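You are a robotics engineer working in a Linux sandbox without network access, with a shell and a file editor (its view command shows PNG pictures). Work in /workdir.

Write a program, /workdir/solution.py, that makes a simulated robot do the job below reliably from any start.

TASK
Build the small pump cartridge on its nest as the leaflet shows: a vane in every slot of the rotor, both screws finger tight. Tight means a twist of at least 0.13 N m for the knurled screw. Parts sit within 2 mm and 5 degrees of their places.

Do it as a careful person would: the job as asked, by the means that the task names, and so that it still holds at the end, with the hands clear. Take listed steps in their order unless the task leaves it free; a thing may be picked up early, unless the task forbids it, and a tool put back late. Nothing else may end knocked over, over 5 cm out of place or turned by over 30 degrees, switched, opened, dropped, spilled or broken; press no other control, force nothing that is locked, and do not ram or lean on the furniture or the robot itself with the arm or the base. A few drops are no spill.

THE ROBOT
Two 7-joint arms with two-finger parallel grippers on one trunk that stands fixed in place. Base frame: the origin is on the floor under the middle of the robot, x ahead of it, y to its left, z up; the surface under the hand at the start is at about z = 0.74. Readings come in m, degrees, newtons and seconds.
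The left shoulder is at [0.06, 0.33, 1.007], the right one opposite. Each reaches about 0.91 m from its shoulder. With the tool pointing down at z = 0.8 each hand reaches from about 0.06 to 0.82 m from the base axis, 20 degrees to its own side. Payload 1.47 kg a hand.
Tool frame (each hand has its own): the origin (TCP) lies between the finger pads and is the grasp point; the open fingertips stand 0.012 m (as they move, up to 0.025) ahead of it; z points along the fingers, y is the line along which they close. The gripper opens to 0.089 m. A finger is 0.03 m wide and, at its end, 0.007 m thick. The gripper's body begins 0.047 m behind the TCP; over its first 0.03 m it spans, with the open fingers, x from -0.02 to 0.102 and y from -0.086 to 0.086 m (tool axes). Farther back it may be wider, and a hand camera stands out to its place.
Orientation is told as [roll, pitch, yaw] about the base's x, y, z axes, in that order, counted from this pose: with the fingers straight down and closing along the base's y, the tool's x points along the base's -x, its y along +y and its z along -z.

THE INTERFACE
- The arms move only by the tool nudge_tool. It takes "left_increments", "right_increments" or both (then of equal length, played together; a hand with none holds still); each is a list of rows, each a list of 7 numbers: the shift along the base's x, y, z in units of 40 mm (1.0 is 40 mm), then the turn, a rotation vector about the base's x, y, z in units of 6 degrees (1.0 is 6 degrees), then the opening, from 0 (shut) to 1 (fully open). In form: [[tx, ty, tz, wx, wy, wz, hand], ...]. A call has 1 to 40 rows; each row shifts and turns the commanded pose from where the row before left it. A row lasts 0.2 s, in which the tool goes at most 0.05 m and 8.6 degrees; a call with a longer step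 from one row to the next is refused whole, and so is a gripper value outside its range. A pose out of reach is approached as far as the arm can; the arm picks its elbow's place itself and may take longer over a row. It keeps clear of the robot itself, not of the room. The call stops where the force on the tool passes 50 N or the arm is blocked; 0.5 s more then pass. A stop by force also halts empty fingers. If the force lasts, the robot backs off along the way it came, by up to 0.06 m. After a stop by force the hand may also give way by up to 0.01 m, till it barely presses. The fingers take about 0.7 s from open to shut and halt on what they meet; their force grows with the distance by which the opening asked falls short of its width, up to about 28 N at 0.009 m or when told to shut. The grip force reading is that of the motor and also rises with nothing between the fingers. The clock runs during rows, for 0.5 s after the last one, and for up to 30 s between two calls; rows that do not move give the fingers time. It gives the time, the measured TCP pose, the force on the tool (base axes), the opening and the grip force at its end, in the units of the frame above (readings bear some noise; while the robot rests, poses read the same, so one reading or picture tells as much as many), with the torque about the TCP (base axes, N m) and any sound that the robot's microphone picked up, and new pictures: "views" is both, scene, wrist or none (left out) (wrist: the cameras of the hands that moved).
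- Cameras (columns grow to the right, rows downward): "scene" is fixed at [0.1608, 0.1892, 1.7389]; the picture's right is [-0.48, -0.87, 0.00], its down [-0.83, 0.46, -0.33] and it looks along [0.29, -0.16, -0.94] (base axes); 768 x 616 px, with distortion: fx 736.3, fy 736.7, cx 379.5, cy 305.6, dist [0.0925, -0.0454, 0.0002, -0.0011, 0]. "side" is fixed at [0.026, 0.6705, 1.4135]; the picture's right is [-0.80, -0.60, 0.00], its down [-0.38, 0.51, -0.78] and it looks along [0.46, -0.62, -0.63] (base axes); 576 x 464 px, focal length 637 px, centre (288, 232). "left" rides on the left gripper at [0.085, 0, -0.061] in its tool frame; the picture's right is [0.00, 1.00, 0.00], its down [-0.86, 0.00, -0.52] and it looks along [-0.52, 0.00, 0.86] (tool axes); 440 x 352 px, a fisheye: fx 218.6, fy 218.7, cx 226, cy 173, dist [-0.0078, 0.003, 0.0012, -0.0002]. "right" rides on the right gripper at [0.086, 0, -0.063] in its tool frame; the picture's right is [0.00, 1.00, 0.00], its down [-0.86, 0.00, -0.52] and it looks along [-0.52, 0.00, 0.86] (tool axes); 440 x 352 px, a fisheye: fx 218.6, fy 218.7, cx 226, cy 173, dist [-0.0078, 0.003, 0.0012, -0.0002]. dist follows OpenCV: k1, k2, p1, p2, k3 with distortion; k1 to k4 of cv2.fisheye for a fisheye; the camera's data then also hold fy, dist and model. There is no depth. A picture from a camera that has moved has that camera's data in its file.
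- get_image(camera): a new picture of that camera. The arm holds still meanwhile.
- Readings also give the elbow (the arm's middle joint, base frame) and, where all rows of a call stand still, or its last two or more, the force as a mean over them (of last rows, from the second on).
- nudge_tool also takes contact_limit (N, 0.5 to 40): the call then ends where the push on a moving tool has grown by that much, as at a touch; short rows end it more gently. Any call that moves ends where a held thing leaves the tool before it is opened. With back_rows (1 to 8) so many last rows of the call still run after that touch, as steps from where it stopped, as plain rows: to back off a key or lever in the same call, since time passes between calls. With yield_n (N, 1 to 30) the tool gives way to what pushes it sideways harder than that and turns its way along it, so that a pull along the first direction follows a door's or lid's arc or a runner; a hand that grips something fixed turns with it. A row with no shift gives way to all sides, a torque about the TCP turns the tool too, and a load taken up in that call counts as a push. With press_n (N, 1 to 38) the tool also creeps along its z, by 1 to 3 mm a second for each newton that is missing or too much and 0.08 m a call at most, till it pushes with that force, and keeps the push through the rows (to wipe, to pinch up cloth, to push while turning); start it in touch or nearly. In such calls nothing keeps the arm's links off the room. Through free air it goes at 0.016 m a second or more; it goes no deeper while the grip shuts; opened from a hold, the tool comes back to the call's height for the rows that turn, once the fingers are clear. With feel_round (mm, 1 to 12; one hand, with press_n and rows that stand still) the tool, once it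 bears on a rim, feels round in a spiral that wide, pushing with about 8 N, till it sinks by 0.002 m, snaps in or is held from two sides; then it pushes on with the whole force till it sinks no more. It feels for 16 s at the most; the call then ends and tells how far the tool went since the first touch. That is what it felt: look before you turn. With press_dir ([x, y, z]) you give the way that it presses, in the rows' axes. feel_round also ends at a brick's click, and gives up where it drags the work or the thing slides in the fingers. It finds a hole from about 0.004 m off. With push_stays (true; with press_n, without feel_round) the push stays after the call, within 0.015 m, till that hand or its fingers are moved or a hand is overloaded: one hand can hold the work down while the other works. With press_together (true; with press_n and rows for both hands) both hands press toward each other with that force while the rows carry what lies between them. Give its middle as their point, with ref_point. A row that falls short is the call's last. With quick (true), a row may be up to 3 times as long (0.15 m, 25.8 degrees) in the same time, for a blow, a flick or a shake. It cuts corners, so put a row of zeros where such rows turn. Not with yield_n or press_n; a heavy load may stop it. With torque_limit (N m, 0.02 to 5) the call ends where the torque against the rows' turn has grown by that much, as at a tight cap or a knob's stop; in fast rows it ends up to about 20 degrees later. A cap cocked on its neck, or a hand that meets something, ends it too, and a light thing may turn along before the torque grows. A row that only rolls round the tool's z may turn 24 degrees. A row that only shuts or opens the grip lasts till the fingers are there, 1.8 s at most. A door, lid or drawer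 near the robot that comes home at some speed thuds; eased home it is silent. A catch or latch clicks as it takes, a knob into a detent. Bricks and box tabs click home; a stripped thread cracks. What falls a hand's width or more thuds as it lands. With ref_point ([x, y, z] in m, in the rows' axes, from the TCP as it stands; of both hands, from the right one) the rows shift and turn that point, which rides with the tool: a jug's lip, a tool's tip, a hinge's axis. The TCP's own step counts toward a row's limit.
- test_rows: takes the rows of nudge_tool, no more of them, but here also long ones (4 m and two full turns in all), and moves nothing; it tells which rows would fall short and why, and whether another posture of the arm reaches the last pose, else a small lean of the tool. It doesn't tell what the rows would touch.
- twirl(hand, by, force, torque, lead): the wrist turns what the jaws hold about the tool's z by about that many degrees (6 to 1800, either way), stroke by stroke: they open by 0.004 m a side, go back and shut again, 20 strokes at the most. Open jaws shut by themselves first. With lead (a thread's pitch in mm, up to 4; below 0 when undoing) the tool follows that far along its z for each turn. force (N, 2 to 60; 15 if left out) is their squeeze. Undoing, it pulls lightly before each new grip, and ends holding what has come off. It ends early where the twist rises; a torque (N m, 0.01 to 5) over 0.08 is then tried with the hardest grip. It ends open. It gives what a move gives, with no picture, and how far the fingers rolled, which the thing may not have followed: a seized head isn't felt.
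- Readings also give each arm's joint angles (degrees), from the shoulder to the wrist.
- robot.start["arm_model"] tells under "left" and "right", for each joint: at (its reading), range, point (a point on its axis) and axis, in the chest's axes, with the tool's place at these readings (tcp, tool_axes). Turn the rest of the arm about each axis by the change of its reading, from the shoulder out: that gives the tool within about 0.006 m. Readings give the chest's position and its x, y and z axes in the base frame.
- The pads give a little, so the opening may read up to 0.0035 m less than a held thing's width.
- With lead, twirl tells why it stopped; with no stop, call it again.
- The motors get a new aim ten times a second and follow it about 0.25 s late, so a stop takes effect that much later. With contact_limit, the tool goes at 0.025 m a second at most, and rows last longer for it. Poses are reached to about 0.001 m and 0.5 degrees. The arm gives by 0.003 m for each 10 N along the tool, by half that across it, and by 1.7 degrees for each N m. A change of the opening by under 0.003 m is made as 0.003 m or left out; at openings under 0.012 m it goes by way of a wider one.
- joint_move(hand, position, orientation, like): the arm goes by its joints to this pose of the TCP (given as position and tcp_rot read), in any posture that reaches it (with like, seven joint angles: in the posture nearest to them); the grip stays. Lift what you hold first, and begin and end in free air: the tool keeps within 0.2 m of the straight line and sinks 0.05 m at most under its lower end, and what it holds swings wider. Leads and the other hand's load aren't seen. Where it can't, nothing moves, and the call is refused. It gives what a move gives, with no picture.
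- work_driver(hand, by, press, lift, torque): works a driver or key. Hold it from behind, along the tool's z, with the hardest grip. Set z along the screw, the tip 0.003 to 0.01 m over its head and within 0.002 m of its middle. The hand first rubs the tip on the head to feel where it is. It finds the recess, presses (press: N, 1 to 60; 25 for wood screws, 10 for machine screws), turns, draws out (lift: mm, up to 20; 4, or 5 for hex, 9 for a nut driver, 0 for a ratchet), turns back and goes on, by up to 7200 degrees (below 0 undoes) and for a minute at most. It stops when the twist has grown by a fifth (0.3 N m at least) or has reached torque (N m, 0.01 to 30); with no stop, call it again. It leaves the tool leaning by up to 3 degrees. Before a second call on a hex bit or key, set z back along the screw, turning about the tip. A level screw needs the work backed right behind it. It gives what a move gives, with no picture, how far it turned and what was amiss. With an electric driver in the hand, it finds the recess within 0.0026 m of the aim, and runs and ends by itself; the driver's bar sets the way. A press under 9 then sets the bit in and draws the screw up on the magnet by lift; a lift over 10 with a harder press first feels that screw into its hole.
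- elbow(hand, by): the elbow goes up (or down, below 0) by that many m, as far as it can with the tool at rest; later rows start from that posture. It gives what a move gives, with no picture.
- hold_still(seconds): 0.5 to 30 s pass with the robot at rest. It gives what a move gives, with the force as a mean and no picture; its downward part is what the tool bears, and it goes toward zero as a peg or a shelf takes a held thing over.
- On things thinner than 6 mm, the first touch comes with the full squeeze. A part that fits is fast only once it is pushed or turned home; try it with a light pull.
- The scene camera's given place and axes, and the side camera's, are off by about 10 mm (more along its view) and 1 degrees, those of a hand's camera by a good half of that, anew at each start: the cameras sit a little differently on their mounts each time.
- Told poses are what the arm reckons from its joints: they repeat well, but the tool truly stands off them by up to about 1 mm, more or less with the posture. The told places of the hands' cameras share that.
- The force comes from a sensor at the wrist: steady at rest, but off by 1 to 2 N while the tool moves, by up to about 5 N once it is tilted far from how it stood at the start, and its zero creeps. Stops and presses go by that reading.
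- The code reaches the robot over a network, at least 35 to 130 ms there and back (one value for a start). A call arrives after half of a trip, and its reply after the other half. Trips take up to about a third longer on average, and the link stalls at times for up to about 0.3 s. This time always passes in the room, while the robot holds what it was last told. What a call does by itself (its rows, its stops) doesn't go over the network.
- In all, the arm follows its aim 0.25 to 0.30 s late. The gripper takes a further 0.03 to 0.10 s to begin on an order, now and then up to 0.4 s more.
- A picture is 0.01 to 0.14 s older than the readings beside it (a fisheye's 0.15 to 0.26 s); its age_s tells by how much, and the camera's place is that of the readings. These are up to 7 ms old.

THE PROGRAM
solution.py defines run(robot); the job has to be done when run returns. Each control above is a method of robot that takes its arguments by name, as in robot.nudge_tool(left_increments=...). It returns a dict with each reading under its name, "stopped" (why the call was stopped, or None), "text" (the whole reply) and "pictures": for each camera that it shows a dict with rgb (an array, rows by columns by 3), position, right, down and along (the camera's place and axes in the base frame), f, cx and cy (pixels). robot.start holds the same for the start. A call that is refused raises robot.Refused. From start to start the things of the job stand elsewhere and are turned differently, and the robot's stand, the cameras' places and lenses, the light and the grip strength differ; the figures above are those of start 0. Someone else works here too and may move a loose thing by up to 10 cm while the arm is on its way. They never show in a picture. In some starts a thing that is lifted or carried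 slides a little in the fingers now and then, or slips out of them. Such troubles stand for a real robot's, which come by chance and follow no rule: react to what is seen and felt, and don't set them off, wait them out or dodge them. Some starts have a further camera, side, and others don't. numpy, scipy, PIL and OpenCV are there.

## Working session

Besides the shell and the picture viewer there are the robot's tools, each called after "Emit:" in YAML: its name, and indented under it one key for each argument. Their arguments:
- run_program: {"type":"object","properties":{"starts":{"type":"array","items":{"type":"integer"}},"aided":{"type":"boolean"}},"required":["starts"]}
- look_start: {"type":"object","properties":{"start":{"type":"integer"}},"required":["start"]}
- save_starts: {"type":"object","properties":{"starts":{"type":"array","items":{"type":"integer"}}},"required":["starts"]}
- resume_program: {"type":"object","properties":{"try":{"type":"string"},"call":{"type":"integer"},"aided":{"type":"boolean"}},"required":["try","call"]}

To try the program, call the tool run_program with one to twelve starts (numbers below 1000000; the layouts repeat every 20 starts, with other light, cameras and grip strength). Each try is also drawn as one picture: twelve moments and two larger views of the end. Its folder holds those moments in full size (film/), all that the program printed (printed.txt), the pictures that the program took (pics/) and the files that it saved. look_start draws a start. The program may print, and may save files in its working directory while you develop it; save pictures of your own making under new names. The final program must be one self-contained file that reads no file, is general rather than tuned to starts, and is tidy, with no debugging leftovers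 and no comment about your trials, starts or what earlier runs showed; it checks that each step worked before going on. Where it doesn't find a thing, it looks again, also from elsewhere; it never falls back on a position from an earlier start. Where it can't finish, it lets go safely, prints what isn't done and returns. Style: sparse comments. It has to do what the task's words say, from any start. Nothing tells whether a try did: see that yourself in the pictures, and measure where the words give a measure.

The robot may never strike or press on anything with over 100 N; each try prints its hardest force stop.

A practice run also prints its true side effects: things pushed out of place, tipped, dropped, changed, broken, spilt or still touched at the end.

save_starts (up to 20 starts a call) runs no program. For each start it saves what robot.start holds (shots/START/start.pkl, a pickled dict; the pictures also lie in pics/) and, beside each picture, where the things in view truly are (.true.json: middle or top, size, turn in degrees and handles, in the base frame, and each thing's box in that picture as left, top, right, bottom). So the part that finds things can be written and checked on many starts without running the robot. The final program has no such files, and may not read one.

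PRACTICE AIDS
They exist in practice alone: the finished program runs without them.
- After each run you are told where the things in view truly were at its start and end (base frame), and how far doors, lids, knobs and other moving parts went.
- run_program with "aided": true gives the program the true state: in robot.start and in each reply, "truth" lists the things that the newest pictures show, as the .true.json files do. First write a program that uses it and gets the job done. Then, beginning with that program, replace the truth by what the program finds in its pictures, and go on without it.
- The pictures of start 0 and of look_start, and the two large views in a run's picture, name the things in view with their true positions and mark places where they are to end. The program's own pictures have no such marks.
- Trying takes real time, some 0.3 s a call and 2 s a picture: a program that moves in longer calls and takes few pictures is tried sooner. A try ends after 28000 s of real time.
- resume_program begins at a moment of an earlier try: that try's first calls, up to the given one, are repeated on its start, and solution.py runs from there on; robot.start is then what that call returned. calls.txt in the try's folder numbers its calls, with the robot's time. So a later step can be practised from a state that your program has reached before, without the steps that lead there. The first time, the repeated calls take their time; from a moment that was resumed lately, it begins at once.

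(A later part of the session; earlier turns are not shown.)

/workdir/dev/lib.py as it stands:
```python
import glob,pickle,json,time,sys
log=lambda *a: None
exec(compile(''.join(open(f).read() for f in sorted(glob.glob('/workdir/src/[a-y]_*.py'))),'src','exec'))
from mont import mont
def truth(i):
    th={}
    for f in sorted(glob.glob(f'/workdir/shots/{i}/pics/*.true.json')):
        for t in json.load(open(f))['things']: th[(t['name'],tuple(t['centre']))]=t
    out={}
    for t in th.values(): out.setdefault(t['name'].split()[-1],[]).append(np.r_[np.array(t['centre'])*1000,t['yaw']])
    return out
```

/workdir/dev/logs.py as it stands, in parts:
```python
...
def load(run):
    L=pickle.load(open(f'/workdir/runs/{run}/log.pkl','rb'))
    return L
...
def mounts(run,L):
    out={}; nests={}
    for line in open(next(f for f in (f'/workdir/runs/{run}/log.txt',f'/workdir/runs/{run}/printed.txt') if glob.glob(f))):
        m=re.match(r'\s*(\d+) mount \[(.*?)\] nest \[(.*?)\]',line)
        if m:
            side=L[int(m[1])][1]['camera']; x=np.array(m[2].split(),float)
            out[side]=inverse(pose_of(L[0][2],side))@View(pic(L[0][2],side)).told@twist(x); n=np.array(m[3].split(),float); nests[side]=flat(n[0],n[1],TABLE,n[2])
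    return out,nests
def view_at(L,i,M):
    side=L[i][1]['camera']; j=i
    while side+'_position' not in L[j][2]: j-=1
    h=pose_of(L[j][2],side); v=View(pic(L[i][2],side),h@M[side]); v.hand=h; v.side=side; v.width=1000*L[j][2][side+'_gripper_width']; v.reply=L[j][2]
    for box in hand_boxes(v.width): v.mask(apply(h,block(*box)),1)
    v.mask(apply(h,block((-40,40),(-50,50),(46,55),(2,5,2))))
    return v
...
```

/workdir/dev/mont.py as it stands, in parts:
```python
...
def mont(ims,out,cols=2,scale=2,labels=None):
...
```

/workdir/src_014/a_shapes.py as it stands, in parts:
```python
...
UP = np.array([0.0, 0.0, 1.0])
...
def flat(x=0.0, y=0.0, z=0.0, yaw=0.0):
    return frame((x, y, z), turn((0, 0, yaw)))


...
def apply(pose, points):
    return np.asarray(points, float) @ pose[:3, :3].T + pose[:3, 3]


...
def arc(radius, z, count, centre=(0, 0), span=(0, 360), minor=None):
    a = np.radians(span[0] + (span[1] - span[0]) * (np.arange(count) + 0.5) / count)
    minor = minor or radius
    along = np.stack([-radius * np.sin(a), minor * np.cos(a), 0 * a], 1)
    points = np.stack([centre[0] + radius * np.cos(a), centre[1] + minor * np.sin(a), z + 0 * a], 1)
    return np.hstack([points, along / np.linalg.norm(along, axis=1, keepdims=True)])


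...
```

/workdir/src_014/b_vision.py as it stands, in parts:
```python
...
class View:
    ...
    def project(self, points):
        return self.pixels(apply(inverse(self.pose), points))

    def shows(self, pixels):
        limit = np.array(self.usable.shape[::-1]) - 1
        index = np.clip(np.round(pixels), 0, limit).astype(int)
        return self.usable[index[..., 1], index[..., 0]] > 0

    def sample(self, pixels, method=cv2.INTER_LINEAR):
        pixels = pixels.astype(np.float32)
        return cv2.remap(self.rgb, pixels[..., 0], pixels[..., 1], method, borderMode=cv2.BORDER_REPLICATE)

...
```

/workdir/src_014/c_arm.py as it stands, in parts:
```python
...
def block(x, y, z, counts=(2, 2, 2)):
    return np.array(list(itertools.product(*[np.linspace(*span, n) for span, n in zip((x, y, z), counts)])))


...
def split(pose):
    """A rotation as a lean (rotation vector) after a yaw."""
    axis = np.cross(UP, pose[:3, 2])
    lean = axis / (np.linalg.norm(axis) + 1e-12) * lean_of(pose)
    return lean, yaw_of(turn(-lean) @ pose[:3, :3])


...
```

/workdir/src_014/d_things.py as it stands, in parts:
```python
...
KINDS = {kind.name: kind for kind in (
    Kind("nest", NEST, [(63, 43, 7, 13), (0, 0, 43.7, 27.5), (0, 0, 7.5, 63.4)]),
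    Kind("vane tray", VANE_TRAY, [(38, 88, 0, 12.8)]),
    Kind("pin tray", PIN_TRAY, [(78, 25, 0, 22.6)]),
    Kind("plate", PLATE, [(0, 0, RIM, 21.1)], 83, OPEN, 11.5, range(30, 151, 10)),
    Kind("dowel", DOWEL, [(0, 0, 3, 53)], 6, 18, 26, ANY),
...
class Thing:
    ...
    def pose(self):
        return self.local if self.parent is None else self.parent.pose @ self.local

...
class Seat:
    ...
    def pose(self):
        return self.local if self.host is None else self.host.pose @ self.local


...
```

Emit:
run_program:
  starts: [3,12,16,17,18,19,20,21,22,23,24,25]
  aided: true

```text
start 3: the program ran to its end; ended at 710 s after 371 calls; force stops 0; side effects: none; picture: runs/015_start3/film.png
truly, at the start (base frame, m): outlet plate middle [0.453, 0.114, 0.75], turned -148.0 degrees; small cam ring middle [0.672, 0.435, 0.752], turned -93.0 degrees; slotted rotor middle [0.67, -0.104, 0.752], turned 150.0 degrees; small vane middle [0.39, -0.036, 0.757], turned 11.0 degrees; small vane middle [0.397, -0.069, 0.757], turned 11.0 degrees; small vane middle [0.403, -0.103, 0.757], turned 11.0 degrees; small vane middle [0.409, -0.136, 0.757], turned 11.0 degrees; small vane middle [0.416, -0.169, 0.757], turned 11.0 degrees; small vane middle [0.429, -0.028, 0.757], turned 11.0 degrees; small vane middle [0.436, -0.062, 0.757], turned 11.0 degrees; small vane middle [0.442, -0.095, 0.757], turned 11.0 degrees; small vane middle [0.449, -0.129, 0.757], turned 11.0 degrees; small vane middle [0.455, -0.162, 0.757], turned 11.0 degrees; inlet cover middle [0.645, 0.153, 0.753], turned 31.0 degrees; short dowel middle [0.544, -0.096, 0.771], turned -79.0 degrees; short dowel middle [0.551, -0.136, 0.771], turned -79.0 degrees
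truly, at the end (base frame, m): outlet plate middle [0.55, 0.099, 0.77], turned -90.0 degrees; small cam ring middle [0.55, 0.099, 0.792], turned -90.0 degrees; slotted rotor middle [0.551, 0.1, 0.792], turned 163.0 degrees; small vane middle [0.55, 0.121, 0.792], turned 91.0 degrees; small vane middle [0.551, 0.078, 0.792], turned 91.0 degrees; small vane middle [0.564, 0.082, 0.792], turned -53.0 degrees; small vane middle [0.409, -0.136, 0.757], turned 10.0 degrees; small vane middle [0.538, 0.117, 0.792], turned -53.0 degrees; small vane middle [0.464, -0.003, 0.742], turned -47.0 degrees; small vane middle [0.53, 0.107, 0.792], turned -17.0 degrees; small vane middle [0.572, 0.093, 0.792], turned -17.0 degrees; small vane middle [0.539, 0.082, 0.792], turned 55.0 degrees; small vane middle [0.563, 0.117, 0.792], turned 56.0 degrees; inlet cover middle [0.55, 0.099, 0.817], turned -90.0 degrees; short dowel middle [0.515, 0.099, 0.797], turned -59.0 degrees; short dowel middle [0.586, 0.099, 0.798], turned -89.0 degrees
 179    STOP stopped in row 6 (right hand): the held thing left the tool; the commanded pose is now the measur
 179 TROUBLE the vane slipped out of the fingers
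 188 TROUBLE gave up a vane fell
 305    STOP stopped in row 6 (right hand): the held thing left the tool; the commanded pose is now the measur
 305 TROUBLE the vane slipped out of the fingers
 314 TROUBLE gave up a vane fell
 real 776 cpu 40

start 12: the program ran to its end; ended at 1204 s after 463 calls; force stops 0; side effects: none; picture: runs/015_start12/film.png
truly, at the start (base frame, m): outlet plate middle [0.39, 0.141, 0.75], turned -109.0 degrees; small cam ring middle [0.421, 0.378, 0.752], turned -28.0 degrees; slotted rotor middle [0.546, 0.039, 0.752], turned 130.0 degrees; small vane middle [0.324, -0.172, 0.757], turned 26.0 degrees; small vane middle [0.339, -0.202, 0.757], turned 26.0 degrees; small vane middle [0.354, -0.233, 0.757], turned 26.0 degrees; small vane middle [0.369, -0.263, 0.757], turned 26.0 degrees; small vane middle [0.383, -0.294, 0.757], turned 26.0 degrees; small vane middle [0.36, -0.154, 0.757], turned 26.0 degrees; small vane middle [0.375, -0.185, 0.757], turned 26.0 degrees; small vane middle [0.39, -0.215, 0.757], turned 26.0 degrees; small vane middle [0.405, -0.246, 0.757], turned 26.0 degrees; small vane middle [0.419, -0.276, 0.757], turned 26.0 degrees; inlet cover middle [0.555, 0.302, 0.753], turned -52.0 degrees; short dowel middle [0.515, -0.148, 0.771], turned -87.0 degrees; short dowel middle [0.516, -0.188, 0.771], turned -87.0 degrees
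truly, at the end (base frame, m): outlet plate middle [0.45, 0.0, 0.77], turned -90.0 degrees; small cam ring middle [0.45, -0.001, 0.792], turned -90.0 degrees; slotted rotor middle [0.45, 0.0, 0.792], turned 127.0 degrees; small vane middle [0.464, 0.02, 0.792], turned 55.0 degrees; small vane middle [0.45, -0.021, 0.792], turned 90.0 degrees; small vane middle [0.463, -0.018, 0.792], turned 127.0 degrees; small vane middle [0.45, 0.022, 0.792], turned 91.0 degrees; small vane middle [0.437, 0.017, 0.792], turned 127.0 degrees; small vane middle [0.47, 0.007, 0.792], turned 17.0 degrees; small vane middle [0.471, -0.007, 0.792], turned -18.0 degrees; small vane middle [0.43, -0.007, 0.792], turned 17.0 degrees; small vane middle [0.43, 0.006, 0.792], turned -17.0 degrees; small vane middle [0.438, -0.017, 0.792], turned 54.0 degrees; inlet cover middle [0.45, -0.001, 0.817], turned -90.0 degrees; short dowel middle [0.485, -0.001, 0.797], turned -87.0 degrees; short dowel middle [0.414, 0.0, 0.797], turned -82.0 degrees
 120    STOP stopped in row 11 (left hand): the held thing left the tool; the commanded pose is now the measur
 120 TROUBLE the ring slipped out of the fingers
 real 1452 cpu 40

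start 16: the program ran to its end; ended at 730 s after 384 calls; force stops 0; side effects: none; picture: runs/015_start16/film.png
truly, at the start (base frame, m): outlet plate middle [0.436, 0.164, 0.75], turned 51.0 degrees; small cam ring middle [0.45, 0.049, 0.752], turned 2.0 degrees; slotted rotor middle [0.424, 0.274, 0.752], turned -84.0 degrees; small vane middle [0.484, -0.054, 0.757], turned -4.0 degrees; small vane middle [0.482, -0.088, 0.757], turned -4.0 degrees; small vane middle [0.48, -0.122, 0.757], turned -4.0 degrees; small vane middle [0.477, -0.156, 0.757], turned -4.0 degrees; small vane middle [0.475, -0.19, 0.757], turned -4.0 degrees; small vane middle [0.524, -0.057, 0.757], turned -4.0 degrees; small vane middle [0.522, -0.091, 0.757], turned -4.0 degrees; small vane middle [0.519, -0.125, 0.757], turned -4.0 degrees; small vane middle [0.517, -0.159, 0.757], turned -4.0 degrees; small vane middle [0.515, -0.193, 0.757], turned -4.0 degrees; inlet cover middle [0.587, 0.246, 0.753], turned -90.0 degrees; short dowel middle [0.653, -0.105, 0.771], turned -82.0 degrees; short dowel middle [0.659, -0.144, 0.771], turned -82.0 degrees
truly, at the end (base frame, m): outlet plate middle [0.55, 0.05, 0.77], turned 90.0 degrees; small cam ring middle [0.55, 0.05, 0.792], turned -90.0 degrees; slotted rotor middle [0.55, 0.05, 0.792], turned -90.0 degrees; small vane middle [0.563, 0.067, 0.792], turned 54.0 degrees; small vane middle [0.538, 0.033, 0.792], turned 54.0 degrees; small vane middle [0.572, 0.043, 0.792], turned -18.0 degrees; small vane middle [0.53, 0.056, 0.792], turned -18.0 degrees; small vane middle [0.49, -0.087, 0.758], turned 92.0 degrees; small vane middle [0.538, 0.067, 0.792], turned -54.0 degrees; small vane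 middle [0.53, -0.069, 0.765], turned -12.0 degrees; small vane middle [0.563, 0.032, 0.792], turned -54.0 degrees; small vane middle [0.55, 0.028, 0.792], turned 90.0 degrees; small vane middle [0.55, 0.073, 0.792], turned 90.0 degrees; inlet cover middle [0.551, 0.05, 0.817], turned -90.0 degrees; short dowel middle [0.515, 0.05, 0.798], turned -90.0 degrees; short dowel middle [0.586, 0.05, 0.797], turned -93.0 degrees
 167    STOP stopped in row 2 (left hand): the held thing left the tool; the commanded pose is now the measure
 175    STOP stopped in row 10 (left hand): the held thing left the tool; the commanded pose is now the measur
 175 TROUBLE the vane slipped out of the fingers
 184 TROUBLE gave up a vane fell
 315    STOP stopped in row 13 (left hand): the held thing left the tool; the commanded pose is now the measur
 315 TROUBLE the vane slipped out of the fingers
 324 TROUBLE gave up a vane fell
 real 797 cpu 39

start 17: the program ran to its end; ended at 1081 s after 430 calls; force stops 0; side effects: none; picture: runs/015_start17/film.png
truly, at the start (base frame, m): outlet plate middle [0.592, 0.197, 0.75], turned -92.0 degrees; small cam ring middle [0.431, 0.191, 0.752], turned -119.0 degrees; slotted rotor middle [0.656, 0.068, 0.752], turned 57.0 degrees; small vane middle [0.462, -0.042, 0.757], turned -12.0 degrees; small vane middle [0.455, -0.076, 0.757], turned -12.0 degrees; small vane middle [0.448, -0.109, 0.757], turned -12.0 degrees; small vane middle [0.441, -0.142, 0.757], turned -12.0 degrees; small vane middle [0.433, -0.175, 0.757], turned -12.0 degrees; small vane middle [0.501, -0.051, 0.757], turned -12.0 degrees; small vane middle [0.494, -0.084, 0.757], turned -12.0 degrees; small vane middle [0.487, -0.117, 0.757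], turned -12.0 degrees; small vane middle [0.48, -0.15, 0.757], turned -12.0 degrees; small vane middle [0.472, -0.184, 0.757], turned -12.0 degrees; inlet cover middle [0.554, 0.38, 0.753], turned 161.0 degrees; short dowel middle [0.593, -0.091, 0.771], turned -101.0 degrees; short dowel middle [0.585, -0.13, 0.771], turned -101.0 degrees
truly, at the end (base frame, m): outlet plate middle [0.55, 0.099, 0.77], turned -91.0 degrees; small cam ring middle [0.55, 0.099, 0.792], turned -91.0 degrees; slotted rotor middle [0.55, 0.1, 0.792], turned 88.0 degrees; small vane middle [0.563, 0.116, 0.792], turned 53.0 degrees; small vane middle [0.53, 0.107, 0.792], turned -20.0 degrees; small vane middle [0.571, 0.106, 0.792], turned 17.0 degrees; small vane middle [0.53, 0.094, 0.792], turned 16.0 degrees; small vane middle [0.571, 0.092, 0.792], turned -20.0 degrees; small vane middle [0.562, 0.082, 0.792], turned -56.0 degrees; small vane middle [0.55, 0.077, 0.792], turned 88.0 degrees; small vane middle [0.538, 0.117, 0.792], turned -56.0 degrees; small vane middle [0.551, 0.121, 0.792], turned 88.0 degrees; small vane middle [0.537, 0.082, 0.792], turned 52.0 degrees; inlet cover middle [0.55, 0.099, 0.817], turned 89.0 degrees; short dowel middle [0.515, 0.1, 0.797], turned -92.0 degrees; short dowel middle [0.586, 0.099, 0.797], turned -91.0 degrees
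 real 1239 cpu 39

start 18: the program ran to its end; ended at 705 s after 367 calls; force stops 0; side effects: none; picture: runs/015_start18/film.png
truly, at the start (base frame, m): outlet plate middle [0.433, -0.031, 0.75], turned 14.0 degrees; small cam ring middle [0.657, 0.296, 0.752], turned -53.0 degrees; slotted rotor middle [0.648, 0.135, 0.752], turned -57.0 degrees; small vane middle [0.431, -0.159, 0.757], turned -9.0 degrees; small vane middle [0.426, -0.193, 0.757], turned -9.0 degrees; small vane middle [0.42, -0.227, 0.757], turned -9.0 degrees; small vane middle [0.415, -0.26, 0.757], turned -9.0 degrees; small vane middle [0.41, -0.294, 0.757], turned -9.0 degrees; small vane middle [0.471, -0.166, 0.757], turned -9.0 degrees; small vane middle [0.465, -0.199, 0.757], turned -9.0 degrees; small vane middle [0.46, -0.233, 0.757], turned -9.0 degrees; small vane middle [0.455, -0.266, 0.757], turned -9.0 degrees; small vane middle [0.449, -0.3, 0.757], turned -9.0 degrees; inlet cover middle [0.512, 0.116, 0.753], turned 85.0 degrees; short dowel middle [0.646, -0.026, 0.771], turned -80.0 degrees; short dowel middle [0.654, -0.065, 0.771], turned -80.0 degrees
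truly, at the end (base frame, m): outlet plate middle [0.55, 0.0, 0.77], turned 90.0 degrees; small cam ring middle [0.55, 0.0, 0.792], turned -90.0 degrees; slotted rotor middle [0.55, 0.0, 0.792], turned -90.0 degrees; small vane middle [0.563, 0.017, 0.792], turned 54.0 degrees; small vane middle [0.538, -0.017, 0.792], turned 54.0 degrees; small vane middle [0.53, -0.007, 0.792], turned 18.0 degrees; small vane middle [0.53, 0.007, 0.792], turned -18.0 degrees; small vane middle [0.571, -0.007, 0.792], turned -19.0 degrees; small vane middle [0.538, 0.017, 0.792], turned -54.0 degrees; small vane middle [0.47, -0.2, 0.758], turned -9.0 degrees; small vane middle [0.563, -0.018, 0.792], turned -55.0 degrees; small vane middle [0.55, -0.021, 0.792], turned 89.0 degrees; small vane middle [0.551, 0.021, 0.792], turned 89.0 degrees; inlet cover middle [0.551, 0.0, 0.817], turned 90.0 degrees; short dowel middle [0.586, 0.0, 0.797], turned -89.0 degrees; short dowel middle [0.515, 0.0, 0.798], turned -67.0 degrees
 164    STOP stopped in row 7 (left hand): the held thing left the tool; the commanded pose is now the measure
 164 TROUBLE the vane slipped out of the fingers
 173 TROUBLE gave up a vane fell
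 real 809 cpu 39

start 19: the program ran to its end; ended at 1063 s after 434 calls; force stops 0; side effects: none; picture: runs/015_start19/film.png
truly, at the start (base frame, m): outlet plate middle [0.36, 0.062, 0.75], turned 85.0 degrees; small cam ring middle [0.381, 0.211, 0.752], turned 34.0 degrees; slotted rotor middle [0.553, 0.187, 0.752], turned 29.0 degrees; small vane middle [0.453, -0.111, 0.757], turned 0.0 degrees; small vane middle [0.453, -0.145, 0.757], turned 0.0 degrees; small vane middle [0.453, -0.179, 0.757], turned 0.0 degrees; small vane middle [0.454, -0.213, 0.757], turned 0.0 degrees; small vane middle [0.454, -0.247, 0.757], turned 0.0 degrees; small vane middle [0.493, -0.111, 0.757], turned 0.0 degrees; small vane middle [0.493, -0.145, 0.757], turned 0.0 degrees; small vane middle [0.493, -0.179, 0.757], turned 0.0 degrees; small vane middle [0.494, -0.213, 0.757], turned 0.0 degrees; small vane middle [0.494, -0.247, 0.757], turned 0.0 degrees; inlet cover middle [0.584, 0.304, 0.753], turned -94.0 degrees; short dowel middle [0.595, 0.001, 0.771], turned -108.0 degrees; short dowel middle [0.583, -0.037, 0.771], turned -108.0 degrees
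truly, at the end (base frame, m): outlet plate middle [0.5, 0.05, 0.77], turned 90.0 degrees; small cam ring middle [0.501, 0.05, 0.792], turned 90.0 degrees; slotted rotor middle [0.5, 0.05, 0.792], turned 17.0 degrees; small vane middle [0.514, 0.067, 0.792], turned 53.0 degrees; small vane middle [0.501, 0.072, 0.792], turned 89.0 degrees; small vane middle [0.488, 0.068, 0.792], turned -55.0 degrees; small vane middle [0.5, 0.028, 0.792], turned 89.0 degrees; small vane middle [0.513, 0.032, 0.792], turned -55.0 degrees; small vane middle [0.521, 0.056, 0.792], turned 17.0 degrees; small vane middle [0.48, 0.043, 0.792], turned 17.0 degrees; small vane middle [0.48, 0.057, 0.792], turned -19.0 degrees; small vane middle [0.521, 0.042, 0.792], turned -19.0 degrees; small vane middle [0.488, 0.032, 0.792], turned 53.0 degrees; inlet cover middle [0.501, 0.05, 0.817], turned -90.0 degrees; short dowel middle [0.536, 0.05, 0.797], turned -90.0 degrees; short dowel middle [0.465, 0.05, 0.797], turned -87.0 degrees
 real 1324 cpu 40

start 20: the program ran to its end; ended at 708 s after 375 calls; force stops 0; side effects: none; picture: runs/015_start20/film.png
truly, at the start (base frame, m): outlet plate middle [0.439, 0.147, 0.75], turned -46.0 degrees; small cam ring middle [0.578, 0.389, 0.752], turned 142.0 degrees; slotted rotor middle [0.582, -0.06, 0.752], turned 71.0 degrees; small vane middle [0.412, -0.025, 0.757], turned -28.0 degrees; small vane middle [0.396, -0.055, 0.757], turned -28.0 degrees; small vane middle [0.38, -0.085, 0.757], turned -28.0 degrees; small vane middle [0.364, -0.115, 0.757], turned -28.0 degrees; small vane middle [0.348, -0.145, 0.757], turned -28.0 degrees; small vane middle [0.447, -0.044, 0.757], turned -28.0 degrees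; small vane middle [0.431, -0.074, 0.757], turned -28.0 degrees; small vane middle [0.415, -0.104, 0.757], turned -28.0 degrees; small vane middle [0.399, -0.134, 0.757], turned -28.0 degrees; small vane middle [0.383, -0.164, 0.757], turned -28.0 degrees; inlet cover middle [0.587, 0.235, 0.753], turned -130.0 degrees; short dowel middle [0.531, -0.146, 0.771], turned -76.0 degrees; short dowel middle [0.541, -0.185, 0.771], turned -76.0 degrees
truly, at the end (base frame, m): outlet plate middle [0.5, 0.05, 0.77], turned -90.0 degrees; small cam ring middle [0.5, 0.05, 0.792], turned 91.0 degrees; slotted rotor middle [0.5, 0.05, 0.792], turned 90.0 degrees; small vane middle [0.5, 0.073, 0.792], turned -90.0 degrees; small vane middle [0.513, 0.067, 0.792], turned 54.0 degrees; small vane middle [0.403, 0.057, 0.742], turned -80.0 degrees; small vane middle [0.487, 0.031, 0.792], turned 54.0 degrees; small vane middle [0.479, 0.057, 0.792], turned -18.0 degrees; small vane middle [0.487, 0.067, 0.792], turned -54.0 degrees; small vane middle [0.432, -0.073, 0.757], turned -28.0 degrees; small vane middle [0.513, 0.032, 0.792], turned -54.0 degrees; small vane middle [0.399, -0.134, 0.757], turned -29.0 degrees; small vane middle [0.5, 0.028, 0.792], turned -88.0 degrees; inlet cover middle [0.5, 0.05, 0.817], turned -90.0 degrees; short dowel middle [0.465, 0.05, 0.798], turned -30.0 degrees; short dowel middle [0.536, 0.05, 0.798], turned -89.0 degrees
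 167    STOP stopped in row 7 (left hand): the held thing left the tool; the commanded pose is now the measure
 167 TROUBLE the vane slipped out of the fingers
 176 TROUBLE gave up a vane fell
 196    STOP stopped in row 7 (left hand): the held thing left the tool; the commanded pose is now the measure
 196 TROUBLE the vane slipped out of the fingers
 205 TROUBLE gave up a vane fell
 268    STOP stopped in row 11 (left hand): the held thing left the tool; the commanded pose is now the measur
 268 TROUBLE the vane slipped out of the fingers
 279 TROUBLE gave up a vane fell
 real 797 cpu 40

start 21: the program ran to its end; ended at 1062 s after 426 calls; force stops 0; side effects: none; picture: runs/015_start21/film.png
truly, at the start (base frame, m): outlet plate middle [0.603, -0.002, 0.75], turned 171.0 degrees; small cam ring middle [0.373, -0.066, 0.752], turned -1.0 degrees; slotted rotor middle [0.563, 0.124, 0.752], turned -102.0 degrees; small vane middle [0.391, -0.155, 0.757], turned -13.0 degrees; small vane middle [0.384, -0.188, 0.757], turned -13.0 degrees; small vane middle [0.376, -0.221, 0.757], turned -13.0 degrees; small vane middle [0.369, -0.254, 0.757], turned -13.0 degrees; small vane middle [0.361, -0.287, 0.757], turned -13.0 degrees; small vane middle [0.43, -0.163, 0.757], turned -13.0 degrees; small vane middle [0.423, -0.197, 0.757], turned -13.0 degrees; small vane middle [0.415, -0.23, 0.757], turned -13.0 degrees; small vane middle [0.408, -0.263, 0.757], turned -13.0 degrees; small vane middle [0.4, -0.296, 0.757], turned -13.0 degrees; inlet cover middle [0.458, 0.204, 0.753], turned 93.0 degrees; short dowel middle [0.601, -0.104, 0.771], turned -115.0 degrees; short dowel middle [0.584, -0.14, 0.771], turned -115.0 degrees
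truly, at the end (base frame, m): outlet plate middle [0.5, 0.0, 0.77], turned -91.0 degrees; small cam ring middle [0.5, 0.0, 0.792], turned -91.0 degrees; slotted rotor middle [0.5, 0.0, 0.792], turned -126.0 degrees; small vane middle [0.513, 0.017, 0.792], turned 53.0 degrees; small vane middle [0.52, -0.007, 0.792], turned -18.0 degrees; small vane middle [0.52, 0.006, 0.792], turned 18.0 degrees; small vane middle [0.479, 0.007, 0.792], turned -18.0 degrees; small vane middle [0.48, -0.007, 0.792], turned 18.0 degrees; small vane middle [0.487, 0.017, 0.792], turned -54.0 degrees; small vane middle [0.512, -0.017, 0.792], turned -54.0 degrees; small vane middle [0.5, 0.021, 0.792], turned 89.0 degrees; small vane middle [0.5, -0.022, 0.792], turned 90.0 degrees; small vane middle [0.487, -0.018, 0.792], turned 53.0 degrees; inlet cover middle [0.499, 0.0, 0.817], turned 89.0 degrees; short dowel middle [0.535, -0.001, 0.797], turned -92.0 degrees; short dowel middle [0.464, 0.0, 0.798], turned -95.0 degrees
 real 1254 cpu 41

start 22: the program ran to its end; ended at 1079 s after 426 calls; force stops 0; side effects: none; picture: runs/015_start22/film.png
truly, at the start (base frame, m): outlet plate middle [0.694, 0.096, 0.75], turned -153.0 degrees; small cam ring middle [0.484, 0.252, 0.752], turned 72.0 degrees; slotted rotor middle [0.508, 0.069, 0.752], turned 98.0 degrees; small vane middle [0.487, -0.042, 0.757], turned -15.0 degrees; small vane middle [0.478, -0.075, 0.757], turned -15.0 degrees; small vane middle [0.469, -0.108, 0.757], turned -15.0 degrees; small vane middle [0.46, -0.14, 0.757], turned -15.0 degrees; small vane middle [0.451, -0.173, 0.757], turned -15.0 degrees; small vane middle [0.525, -0.052, 0.757], turned -15.0 degrees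; small vane middle [0.516, -0.085, 0.757], turned -15.0 degrees; small vane middle [0.508, -0.118, 0.757], turned -15.0 degrees; small vane middle [0.499, -0.151, 0.757], turned -15.0 degrees; small vane middle [0.49, -0.184, 0.757], turned -15.0 degrees; inlet cover middle [0.625, 0.36, 0.753], turned 166.0 degrees; short dowel middle [0.612, -0.065, 0.771], turned -88.0 degrees; short dowel middle [0.613, -0.105, 0.771], turned -88.0 degrees
truly, at the end (base frame, m): outlet plate middle [0.6, 0.1, 0.77], turned -92.0 degrees; small cam ring middle [0.6, 0.1, 0.792], turned 88.0 degrees; slotted rotor middle [0.6, 0.1, 0.792], turned 89.0 degrees; small vane middle [0.588, 0.082, 0.792], turned 53.0 degrees; small vane middle [0.621, 0.092, 0.792], turned -19.0 degrees; small vane middle [0.58, 0.106, 0.792], turned -20.0 degrees; small vane middle [0.621, 0.106, 0.792], turned 17.0 degrees; small vane middle [0.579, 0.093, 0.792], turned 17.0 degrees; small vane middle [0.613, 0.082, 0.792], turned -55.0 degrees; small vane middle [0.6, 0.078, 0.792], turned 89.0 degrees; small vane middle [0.588, 0.117, 0.792], turned -55.0 degrees; small vane middle [0.601, 0.121, 0.792], turned 89.0 degrees; small vane middle [0.615, 0.119, 0.792], turned 54.0 degrees; inlet cover middle [0.6, 0.1, 0.817], turned 87.0 degrees; short dowel middle [0.565, 0.101, 0.798], turned -93.0 degrees; short dowel middle [0.636, 0.098, 0.797], turned -94.0 degrees
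 real 1273 cpu 40

start 23: the program ran to its end; ended at 1016 s after 403 calls; force stops 0; side effects: none; picture: runs/015_start23/film.png
truly, at the start (base frame, m): outlet plate middle [0.453, 0.114, 0.75], turned -148.0 degrees; small cam ring middle [0.672, 0.435, 0.752], turned -93.0 degrees; slotted rotor middle [0.67, -0.104, 0.752], turned 150.0 degrees; small vane middle [0.39, -0.036, 0.757], turned 11.0 degrees; small vane middle [0.397, -0.069, 0.757], turned 11.0 degrees; small vane middle [0.403, -0.103, 0.757], turned 11.0 degrees; small vane middle [0.409, -0.136, 0.757], turned 11.0 degrees; small vane middle [0.416, -0.169, 0.757], turned 11.0 degrees; small vane middle [0.429, -0.028, 0.757], turned 11.0 degrees; small vane middle [0.436, -0.062, 0.757], turned 11.0 degrees; small vane middle [0.442, -0.095, 0.757], turned 11.0 degrees; small vane middle [0.449, -0.129, 0.757], turned 11.0 degrees; small vane middle [0.455, -0.162, 0.757], turned 11.0 degrees; inlet cover middle [0.645, 0.153, 0.753], turned 31.0 degrees; short dowel middle [0.544, -0.096, 0.771], turned -79.0 degrees; short dowel middle [0.551, -0.136, 0.771], turned -79.0 degrees
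truly, at the end (base frame, m): outlet plate middle [0.55, 0.1, 0.77], turned -90.0 degrees; small cam ring middle [0.55, 0.1, 0.792], turned -90.0 degrees; slotted rotor middle [0.55, 0.1, 0.792], turned 162.0 degrees; small vane middle [0.562, 0.117, 0.792], turned 54.0 degrees; small vane middle [0.55, 0.121, 0.792], turned 90.0 degrees; small vane middle [0.537, 0.117, 0.792], turned -54.0 degrees; small vane middle [0.549, 0.078, 0.792], turned 89.0 degrees; small vane middle [0.562, 0.082, 0.792], turned -54.0 degrees; small vane middle [0.57, 0.093, 0.792], turned -19.0 degrees; small vane middle [0.57, 0.106, 0.792], turned 18.0 degrees; small vane middle [0.529, 0.094, 0.792], turned 18.0 degrees; small vane middle [0.529, 0.107, 0.792], turned -18.0 degrees; small vane middle [0.537, 0.083, 0.792], turned 53.0 degrees; inlet cover middle [0.55, 0.1, 0.817], turned -90.0 degrees; short dowel middle [0.514, 0.1, 0.797], turned -90.0 degrees; short dowel middle [0.585, 0.1, 0.797], turned -88.0 degrees
 144    STOP stopped in row 2 (right hand): the held thing left the tool; the commanded pose is now the measur
 real 1173 cpu 39

start 24: the program ran to its end; ended at 782 s after 406 calls; force stops 0; side effects: none; picture: runs/015_start24/film.png
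truly, at the start (base frame, m): outlet plate middle [0.676, 0.41, 0.75], turned -60.0 degrees; small cam ring middle [0.535, 0.366, 0.752], turned 56.0 degrees; slotted rotor middle [0.501, 0.093, 0.752], turned 118.0 degrees; small vane middle [0.576, -0.108, 0.757], turned -27.0 degrees; small vane middle [0.561, -0.138, 0.757], turned -27.0 degrees; small vane middle [0.545, -0.169, 0.757], turned -27.0 degrees; small vane middle [0.53, -0.199, 0.757], turned -27.0 degrees; small vane middle [0.514, -0.229, 0.757], turned -27.0 degrees; small vane middle [0.612, -0.126, 0.757], turned -27.0 degrees; small vane middle [0.596, -0.157, 0.757], turned -27.0 degrees; small vane middle [0.581, -0.187, 0.757], turned -27.0 degrees; small vane middle [0.565, -0.217, 0.757], turned -27.0 degrees; small vane middle [0.55, -0.247, 0.757], turned -27.0 degrees; inlet cover middle [0.523, 0.2, 0.753], turned -85.0 degrees; short dowel middle [0.711, 0.001, 0.771], turned -103.0 degrees; short dowel middle [0.702, -0.038, 0.771], turned -103.0 degrees
truly, at the end (base frame, m): outlet plate middle [0.6, 0.05, 0.77], turned -89.0 degrees; small cam ring middle [0.6, 0.05, 0.792], turned 92.0 degrees; slotted rotor middle [0.6, 0.05, 0.792], turned 127.0 degrees; small vane middle [0.6, 0.028, 0.792], turned -91.0 degrees; small vane middle [0.585, 0.03, 0.792], turned 53.0 degrees; small vane middle [0.612, 0.067, 0.792], turned 55.0 degrees; small vane middle [0.579, 0.056, 0.792], turned -16.0 degrees; small vane middle [0.491, -0.059, 0.745], turned 14.0 degrees; small vane middle [0.613, 0.032, 0.792], turned -54.0 degrees; small vane middle [0.594, -0.045, 0.742], turned -125.0 degrees; small vane middle [0.58, -0.189, 0.757], turned -27.0 degrees; small vane middle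 [0.587, 0.067, 0.792], turned -53.0 degrees; small vane middle [0.599, 0.071, 0.792], turned -89.0 degrees; inlet cover middle [0.599, 0.05, 0.817], turned -89.0 degrees; short dowel middle [0.635, 0.051, 0.798], turned -151.0 degrees; short dowel middle [0.564, 0.049, 0.798], turned -95.0 degrees
 202    STOP stopped in row 13 (right hand): the held thing left the tool; the commanded pose is now the measu
 202 TROUBLE the vane slipped out of the fingers
 211 TROUBLE gave up a vane fell
 217    STOP stopped in row 7 (right hand): the held thing left the tool; the commanded pose is now the measur
 217 TROUBLE the vane slipped out of the fingers
 226 TROUBLE gave up a vane fell
 335    STOP stopped in row 16 (right hand): the held thing left the tool; the commanded pose is now the measu
 335 TROUBLE the vane slipped out of the fingers
 344 TROUBLE gave up a vane fell
 real 805 cpu 39

start 25: the program ran to its end; ended at 151 s after 67 calls; force stops 0; side effects: none; picture: runs/015_start25/film.png
truly, at the start (base frame, m): outlet plate middle [0.587, 0.167, 0.75], turned -97.0 degrees; small cam ring middle [0.516, 0.385, 0.752], turned -107.0 degrees; slotted rotor middle [0.759, 0.097, 0.752], turned 96.0 degrees; small vane middle [0.561, -0.038, 0.757], turned -18.0 degrees; small vane middle [0.55, -0.07, 0.757], turned -18.0 degrees; small vane middle [0.54, -0.103, 0.757], turned -18.0 degrees; small vane middle [0.53, -0.135, 0.757], turned -18.0 degrees; small vane middle [0.52, -0.168, 0.757], turned -18.0 degrees; small vane middle [0.599, -0.05, 0.757], turned -18.0 degrees; small vane middle [0.589, -0.082, 0.757], turned -18.0 degrees; small vane middle [0.578, -0.115, 0.757], turned -18.0 degrees; small vane middle [0.568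, -0.147, 0.757], turned -18.0 degrees; small vane middle [0.558, -0.18, 0.757], turned -18.0 degrees; inlet cover middle [0.688, 0.323, 0.753], turned -50.0 degrees; short dowel middle [0.683, -0.057, 0.771], turned -62.0 degrees; short dowel middle [0.702, -0.093, 0.771], turned -62.0 degrees
truly, at the end (base frame, m): outlet plate middle [0.65, 0.05, 0.77], turned -90.0 degrees; small cam ring middle [0.516, 0.385, 0.752], turned -107.0 degrees; slotted rotor middle [0.759, 0.097, 0.752], turned 96.0 degrees; small vane middle [0.561, -0.038, 0.757], turned -18.0 degrees; small vane middle [0.55, -0.07, 0.757], turned -18.0 degrees; small vane middle [0.54, -0.103, 0.757], turned -18.0 degrees; small vane middle [0.53, -0.135, 0.757], turned -18.0 degrees; small vane middle [0.52, -0.168, 0.757], turned -18.0 degrees; small vane middle [0.599, -0.05, 0.757], turned -18.0 degrees; small vane middle [0.589, -0.082, 0.757], turned -18.0 degrees; small vane middle [0.578, -0.115, 0.757], turned -18.0 degrees; small vane middle [0.568, -0.147, 0.757], turned -18.0 degrees; small vane middle [0.558, -0.18, 0.757], turned -18.0 degrees; inlet cover middle [0.688, 0.323, 0.753], turned -50.0 degrees; short dowel middle [0.683, -0.057, 0.771], turned -62.0 degrees; short dowel middle [0.702, -0.093, 0.771], turned -62.0 degrees
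 call last):
  File "solution.py", line 1231, in run
    try: _run(r)
         ~~~~^^^
  File "solution.py", line 1166, in run
    try: c.build(p)
         ~~~~~~~^^^
  File "solution.py", line 1107, in build
    self.find_dropped(self.active, part)
    ~~~~~~~~~~~~~~~~~^^^^^^^^^^^^^^^^^^^
  File "solution.py", line 1223, in g
    return f(self, *a, **k)
  File "solution.py", line 1158, in find_dropped
    self.inspect(part)
    ~~~~~~~~~~~~^^^^^^
  File "solution.py", line 849, in inspect
    raise Trouble(f"the {thing.name} is not to be seen")
<run_path>.Trouble: the plate is not to be seen

  59    STOP stopped in row 2 (left hand): the held thing left the tool; the commanded pose is now the measure
  59 TROUBLE the plate slipped out of the fingers
  67 TROUBLE gave up the plate is not to be seen
 real 215 cpu 34
```

```bash
cd /workdir/runs; for s in 12 17 19 21 22 23; do grep -E "twirl|head top" 015_start$s/log.txt | sed -E 's/ +/ /g; s/the twist at the wrist rose to the torque asked for/TQ/' | cut -c5-60 | tr '\n' ';'; echo; done; echo; sed -n '/fit_part/,$p' 015_start25/log.txt | cut -c1-200 | head -20; grep -B8 -A3 "^ 167" 015_start16/log.txt | cut -c1-160 | tail -14; grep -B6 -A3 "^ 144" 015_start23/log.txt | cut -c1-160; sed -n '55,62p' 015_start25/calls.txt | cut -c1-250
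```

```text
 twirl 1050.0 None; twirl 859.0 None; twirl 1.0 TQ; head top 106.10000000000002; twirl 1060.0 None; twirl 859.0 None; twirl 58.0 TQ; head top 106.20000000000005; twirl 509.0 None; twirl 2.0 TQ; head top 106.20000000000005;
 twirl 1070.0 None; twirl 788.0 TQ; head top 106.80000000000007; twirl 1070.0 None; twirl 788.0 TQ; head top 106.60000000000002; twirl 1.0 TQ; head top 106.60000000000002;
 twirl 1080.0 None; twirl 782.0 TQ; head top 105.30000000000007; twirl 1080.0 None; twirl 782.0 TQ; head top 105.40000000000009; twirl 17.0 TQ; head top 105.70000000000005;
 twirl 1060.0 None; twirl 804.0 TQ; head top 105.89999999999998; twirl 1060.0 None; twirl 779.0 TQ; head top 105.89999999999998; twirl 1.0 TQ; head top 105.80000000000007;
 twirl 1060.0 None; twirl 846.0 TQ; head top 106.30000000000007; twirl 1070.0 None; twirl 860.0 TQ; head top 106.10000000000002; twirl 29.0 TQ; head top 106.30000000000007;
 twirl 1070.0 None; twirl 788.0 TQ; head top 106.40000000000009; twirl 1070.0 None; twirl 787.0 TQ; head top 106.30000000000007; twirl 1.0 TQ; head top 106.30000000000007;

  35 # fit_part plate t None
  35 plan plate ('left', 5.3, 180, 0, 0, 20.0, 8.7, 281, 295)
  37 locate plate [0.87, 0.15, 0.14] [0.79, 0.17, 0.18] [ 1.67  0.92 -0.51]
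  45 grip 83.0 [-0.5 -0.2  0.4] [-0.08  0.32  1.21  0.    0.    0.19]
  47 held plate 0.79 [ 0.    0.18 -0.43 -0.04  0.2  -0.3 ] y 0.17
  49 held plate 0.76 [ 0.    0.11  0.02 -0.1  -0.05 -0.1 ] y 0.26
  56 over [ 0.2  -0.96 47.79 -0.19] [-0.5  0.1 -4.9]
  58 down 0 [-0.99 -1.31  7.4  -0.18] [-0.9  0.   0.3]
  59    STOP stopped in row 2 (left hand): the held thing left the tool; the commanded pose is now the measured one
  59 TROUBLE the plate slipped out of the fingers
  59 # find_dropped  plate t 131.3
  60 dropped at [649.9  47.  805.8] [{'name': 'outlet plate', 'centre': [0.65, 0.05, 0.769], 'size': [0.079, 0.083, 0.021], 'yaw': -90.0, 'tilt': 0, 'foot_top_z': [0.759, 0.78]}]
  63 locate plate [0.23, 0.22, 0.2] [0.23, 0.26] [-129.44   72.93  -47.63]
  65 locate plate [0.23, 0.22, 0.2] [0.23] [ 47.81 -78.42  46.71]
  67 locate plate [0.24, 0.21, 0.2] [0.24, 0.26] [-57.62  -0.81 -89.3 ]
  67 TROUBLE gave up the plate is not to be seen
  67 Traceback (most recent call last):
  File "solution.py", line 1104, in build
    return self.fit_part(part)
           ~~~~~~~~~~~~~^^^^^^
 156 measure vane tray 0.94 [ 0.12  0.16 -0.14] 
 156 measure vane 0.82 [-0.36  0.35  0.12] 
 159 grip 3.6 [0.  0.4 0.4] [-0.17 -0.08 -0.42  0.2   0.1   0.07]
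 162 measure rotor 0.68 [-0.47 -0.23  0.42] [ -0.37  -0.45 -71.63]
 162 measure ring 0.61 [-0.17  0.01 -1.01] [ -0.44  -0.38 179.35]
 163 over [-0.01  0.16 25.8   0.  ] [-0.4  0.1  0.2]
 165 down 0 [-0.25 -0.16 14.5   0.  ] [-0.1  0.4  1.1]
 165 seated [-0.06 -0.16 14.5   0.  ] [-0.1  0.4  1.1]
 167    STOP stopped in row 2 (left hand): the held thing left the tool; the commanded pose is now the measured one
 168 truth [('vane', [0.538, 0.067, 0.792], -55.0, 0)]
 168 # fit_part vane t 325.7
 168 plan vane ('left', 10.6, 0, 0, 0, 7.3, 5.2, 219, 157)
 135 held rotor 0.85 [ 0.    0.07 -0.16  0.   -0.26  0.16] y 0.07
 137 held rotor 0.87 [ 0.    0.    0.01  0.01  0.04 -0.13] y 0.07
 137 measure ring 0.57 [ 0.15  0.73 -0.97] [0.39 0.78 0.25]
 139 over [-0.2  -0.06 25.74  0.2 ] [-0.2  0.  -2.9]
 142 down 0 [ 0.44  0.56 14.24  0.2 ] [-0.5  0.  -2.2]
 142 seated [ 0.44  0.56 14.24  0.2 ] [-0.5  0.  -2.2]
 144    STOP stopped in row 2 (right hand): the held thing left the tool; the commanded pose is now the measured one
 146 measure rotor 0.94 [ 0.07 -0.16  0.58] [  0.57  -0.12 -71.42]
 146 truth [('plate', [0.55, 0.1, 0.77], -89.0, 0), ('ring', [0.55, 0.1, 0.792], -89.0, 0), ('rotor', [0.55, 0.1, 0.792], 163.0, 0)]
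 146 # fit_part vane t None
55 122.3 s nudge_tool
56 123.3 s nudge_tool
57 125.7 s nudge_tool
58 130.3 s nudge_tool
59 131.3 s nudge_tool
60 133.9 s nudge_tool
61 138.7 s nudge_tool
62 140.1 s nudge_tool
```

```bash
cd /workdir/dev; python3 - <<'E'
from logs import *
L=load('015_start25')
for i in range(49,61):
    n,kw,r=L[i]
    if 'left_position' in r: print(i,n,{k:v for k,v in kw.items() if 'incr' not in k},len(kw.get('left_increments',[])),np.round(40*np.sum(kw['left_increments'],0)[:3],1),r['time'],r['left_position'],r['left_gripper_width'],r['left_gripper_force'],r['left_wrist_force'],r['stopped'],[t['centre'] for t in r.get('truth',[]) if 'plate' in t['name']])
print(L[58][2]['text'][:600])
E
```

```text
50 nudge_tool {'contact_limit': 4} 6 [ -0.4   0.  -12.2] 117.4 [0.6503, 0.0488, 0.8338] 0.083 28.0 [-0.4, 0.3, -4.8] None [[0.651, 0.05, 0.817]]
51 nudge_tool {} 2 [-0.6  0.2 -0. ] 118.4 [0.6496, 0.0497, 0.8344] 0.083 28.2 [-0.3, 0.2, -4.6] None [[0.65, 0.05, 0.818]]
52 nudge_tool {} 2 [ 0.  -0.4  0.4] 119.4 [0.6496, 0.0497, 0.8341] 0.083 27.9 [-0.2, 0.2, -4.9] None [[0.65, 0.05, 0.817]]
53 nudge_tool {} 2 [ 0.  -0.3  0.4] 120.3 [0.6493, 0.0482, 0.8343] 0.083 28.3 [-0.1, -0.1, -4.8] None [[0.65, 0.049, 0.818]]
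54 nudge_tool {} 2 [ 0.2  0.7 -0.8] 121.3 [0.6495, 0.0501, 0.8335] 0.083 27.9 [-0.2, 0.1, -4.9] None [[0.65, 0.051, 0.817]]
55 nudge_tool {} 2 [-0.  -0.7  0.4] 122.3 [0.6494, 0.0485, 0.8338] 0.083 28.0 [-0.2, 0.2, -4.9] None [[0.65, 0.049, 0.817]]
56 nudge_tool {} 2 [0.1 0.5 0.4] 123.3 [0.6502, 0.0493, 0.8341] 0.083 27.8 [-0.5, 0.1, -4.9] None [[0.651, 0.05, 0.817]]
57 nudge_tool {'contact_limit': 9} 9 [ 0.3 -0.1 -7.8] 125.7 [0.65, 0.049, 0.8267] 0.083 28.0 [-0.2, 0.1, -4.9] None [[0.65, 0.05, 0.81]]
58 nudge_tool {'contact_limit': 8} 20 [  0.   0. -37.] 130.3 [0.6504, 0.0482, 0.7937] 0.0836 0.4 [-0.9, 0.0, 0.3] None [[0.65, 0.05, 0.77]]
59 nudge_tool {} 10 [ 0.   0.  51.6] 131.3 [0.6499, 0.047, 0.8059] 0.015 27.8 [-6.5, 2.0, 7.6] stopped in row 2 (left hand): the held thing left the tool; the commanded pose is now the measured one [[0.65, 0.05, 0.77]]
60 nudge_tool {} 10 [0. 0. 0.] 133.9 [0.6499, 0.047, 0.8058] 0.015 28.3 [-4.5, 1.3, 5.2] None [[0.65, 0.05, 0.769]]
time: 130.3
left_position: [0.6504, 0.0482, 0.7937]
left_tcp_rot: [0.5, -0.3, -89.8]
left_wrist_force: [-0.9, 0.0, 0.3]
left_wrist_torque: [-0.01, -0.13, 0.0]
left_gripper_width: 0.0836
left_gripper_force: 0.4
left_joint angles: [35.6, 47.8, -14.4, 77.3, 12.9, 55.9, 108.8]
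left_elbow: [0.2722, 0.1939, 1.166]
right_position: [0.2501, -0.6198, 0.9995]
right_tcp_rot: [0.1, 0.1, 179.9]
right_wrist_force: [-0.1, 0.6, -0.1]
right_wrist_torque: [-0.09, -0.02, 0.0]
right_gripper_width: 0.0887
right_gripper_force: 0.0
right_joint angles: [-55.5, -25.3, -1.1, 135.9, -0.4, 69.3, -56.3]
right_elbow: [0.01
```

```bash
cd /workdir/dev; cat >> logs.py <<'E'
import io
def restore(blob):
    class U(pickle.Unpickler):
        def persistent_load(s, i):
            return None if i in('robot','reply') else KINDS[i[5:]] if i.startswith('kind:') else globals()[i[6:]]
    return U(io.BytesIO(blob)).load()
def states(run): return pickle.load(open(f'/workdir/runs/{run}/states.pkl','rb'))
E
cat > slots.py <<'E'
from logs import *
ims=[];lab=[];rows=[]
for s in (3,12,16,17,18,19,20,21,22,23,24):
    run=f'015_start{s}'; L=load(run); M,N=mounts(run,L); S=states(run); ks=sorted(S); E=[];F=[]
    for line in open(f'../runs/{run}/log.txt'):
        m=re.match(r'\s*(\d+) measure rotor \S+ \[.*?\] \[(.*?)\]',line)
        if not m: continue
        i=int(m[1]); c=restore(S[max(k for k in ks if k<i)])
        if c.rotor not in c.fitted: continue
        v=view_at(L,i,M); x=np.array(m[2].split(),float); rot=N[v.side]@flat(x[0],x[1],40,x[2])
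        T=[1000*np.array(t['centre']) for t in v.reply.get('truth',[]) if 'vane' in t['name']]+[p.pose[:3,3]+UP*12 for p in c.fitted if p.name=='vane']
        ringp=apply(rot,arc(37,24,40)[:,:3]); px=v.project(ringp); ref=np.median(v.sample(px[None])[0].mean(1)[v.shows(px)])
        for a in range(0,360,36):
            p=apply(rot@flat(yaw=a),block((18.5,24.5),(-.4,.4),(24,24),(7,2,1))); px=v.project(p)
            if v.shows(px).mean()<1: continue
            full=any(np.linalg.norm(t-p.mean(0)+UP*12)<4 for t in T)
            (F if full else E).append(np.median(v.sample(px[None])[0].mean(1))/ref)
        if len([p for p in c.fitted if p.name=='vane'])==5:
            q=v.project(apply(rot,(0,0,24))); ims.append(np.clip(cv2.getRectSubPix(v.rgb,(150,150),tuple(map(float,q)))[...,::-1]*1.3,0,255).astype(np.uint8)); lab.append(str(s))
    print(s,'empty',len(E),np.percentile(E,[0,50,95,100]),'full',len(F),np.percentile(F,[0,5,50,100]))
mont(ims[:10],'../v/slots.png',5,2,lab)
E
python3 slots.py
```

```text
3 empty 33 [0.03 0.36 0.83 0.88] full 19 [0.3  0.31 0.63 1.14]
12 empty 33 [0.06 0.25 0.57 0.78] full 35 [0.2  0.3  0.63 1.5 ]
16 empty 28 [0.05 0.41 0.76 0.8 ] full 16 [0.41 0.42 0.75 1.3 ]
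17 empty 35 [0.02 0.42 0.75 0.87] full 42 [0.33 0.44 0.71 1.24]
18 empty 37 [0.01 0.36 0.77 0.84] full 23 [0.3  0.35 0.65 1.24]
19 empty 34 [0.11 0.33 0.76 1.22] full 41 [0.26 0.39 0.7  1.42]
20 empty 33 [0.01 0.47 0.88 0.92] full 15 [0.09 0.23 0.57 0.85]
21 empty 35 [0.02 0.21 0.49 0.8 ] full 34 [0.28 0.44 0.66 1.26]
22 empty 35 [0.04 0.39 0.74 0.75] full 33 [0.38 0.43 0.75 1.19]
23 empty 34 [0.03 0.34 0.71 0.94] full 26 [0.28 0.28 0.6  1.32]
24 empty 32 [0.02 0.32 0.58 1.18] full 13 [0.29 0.33 0.72 1.19]
```

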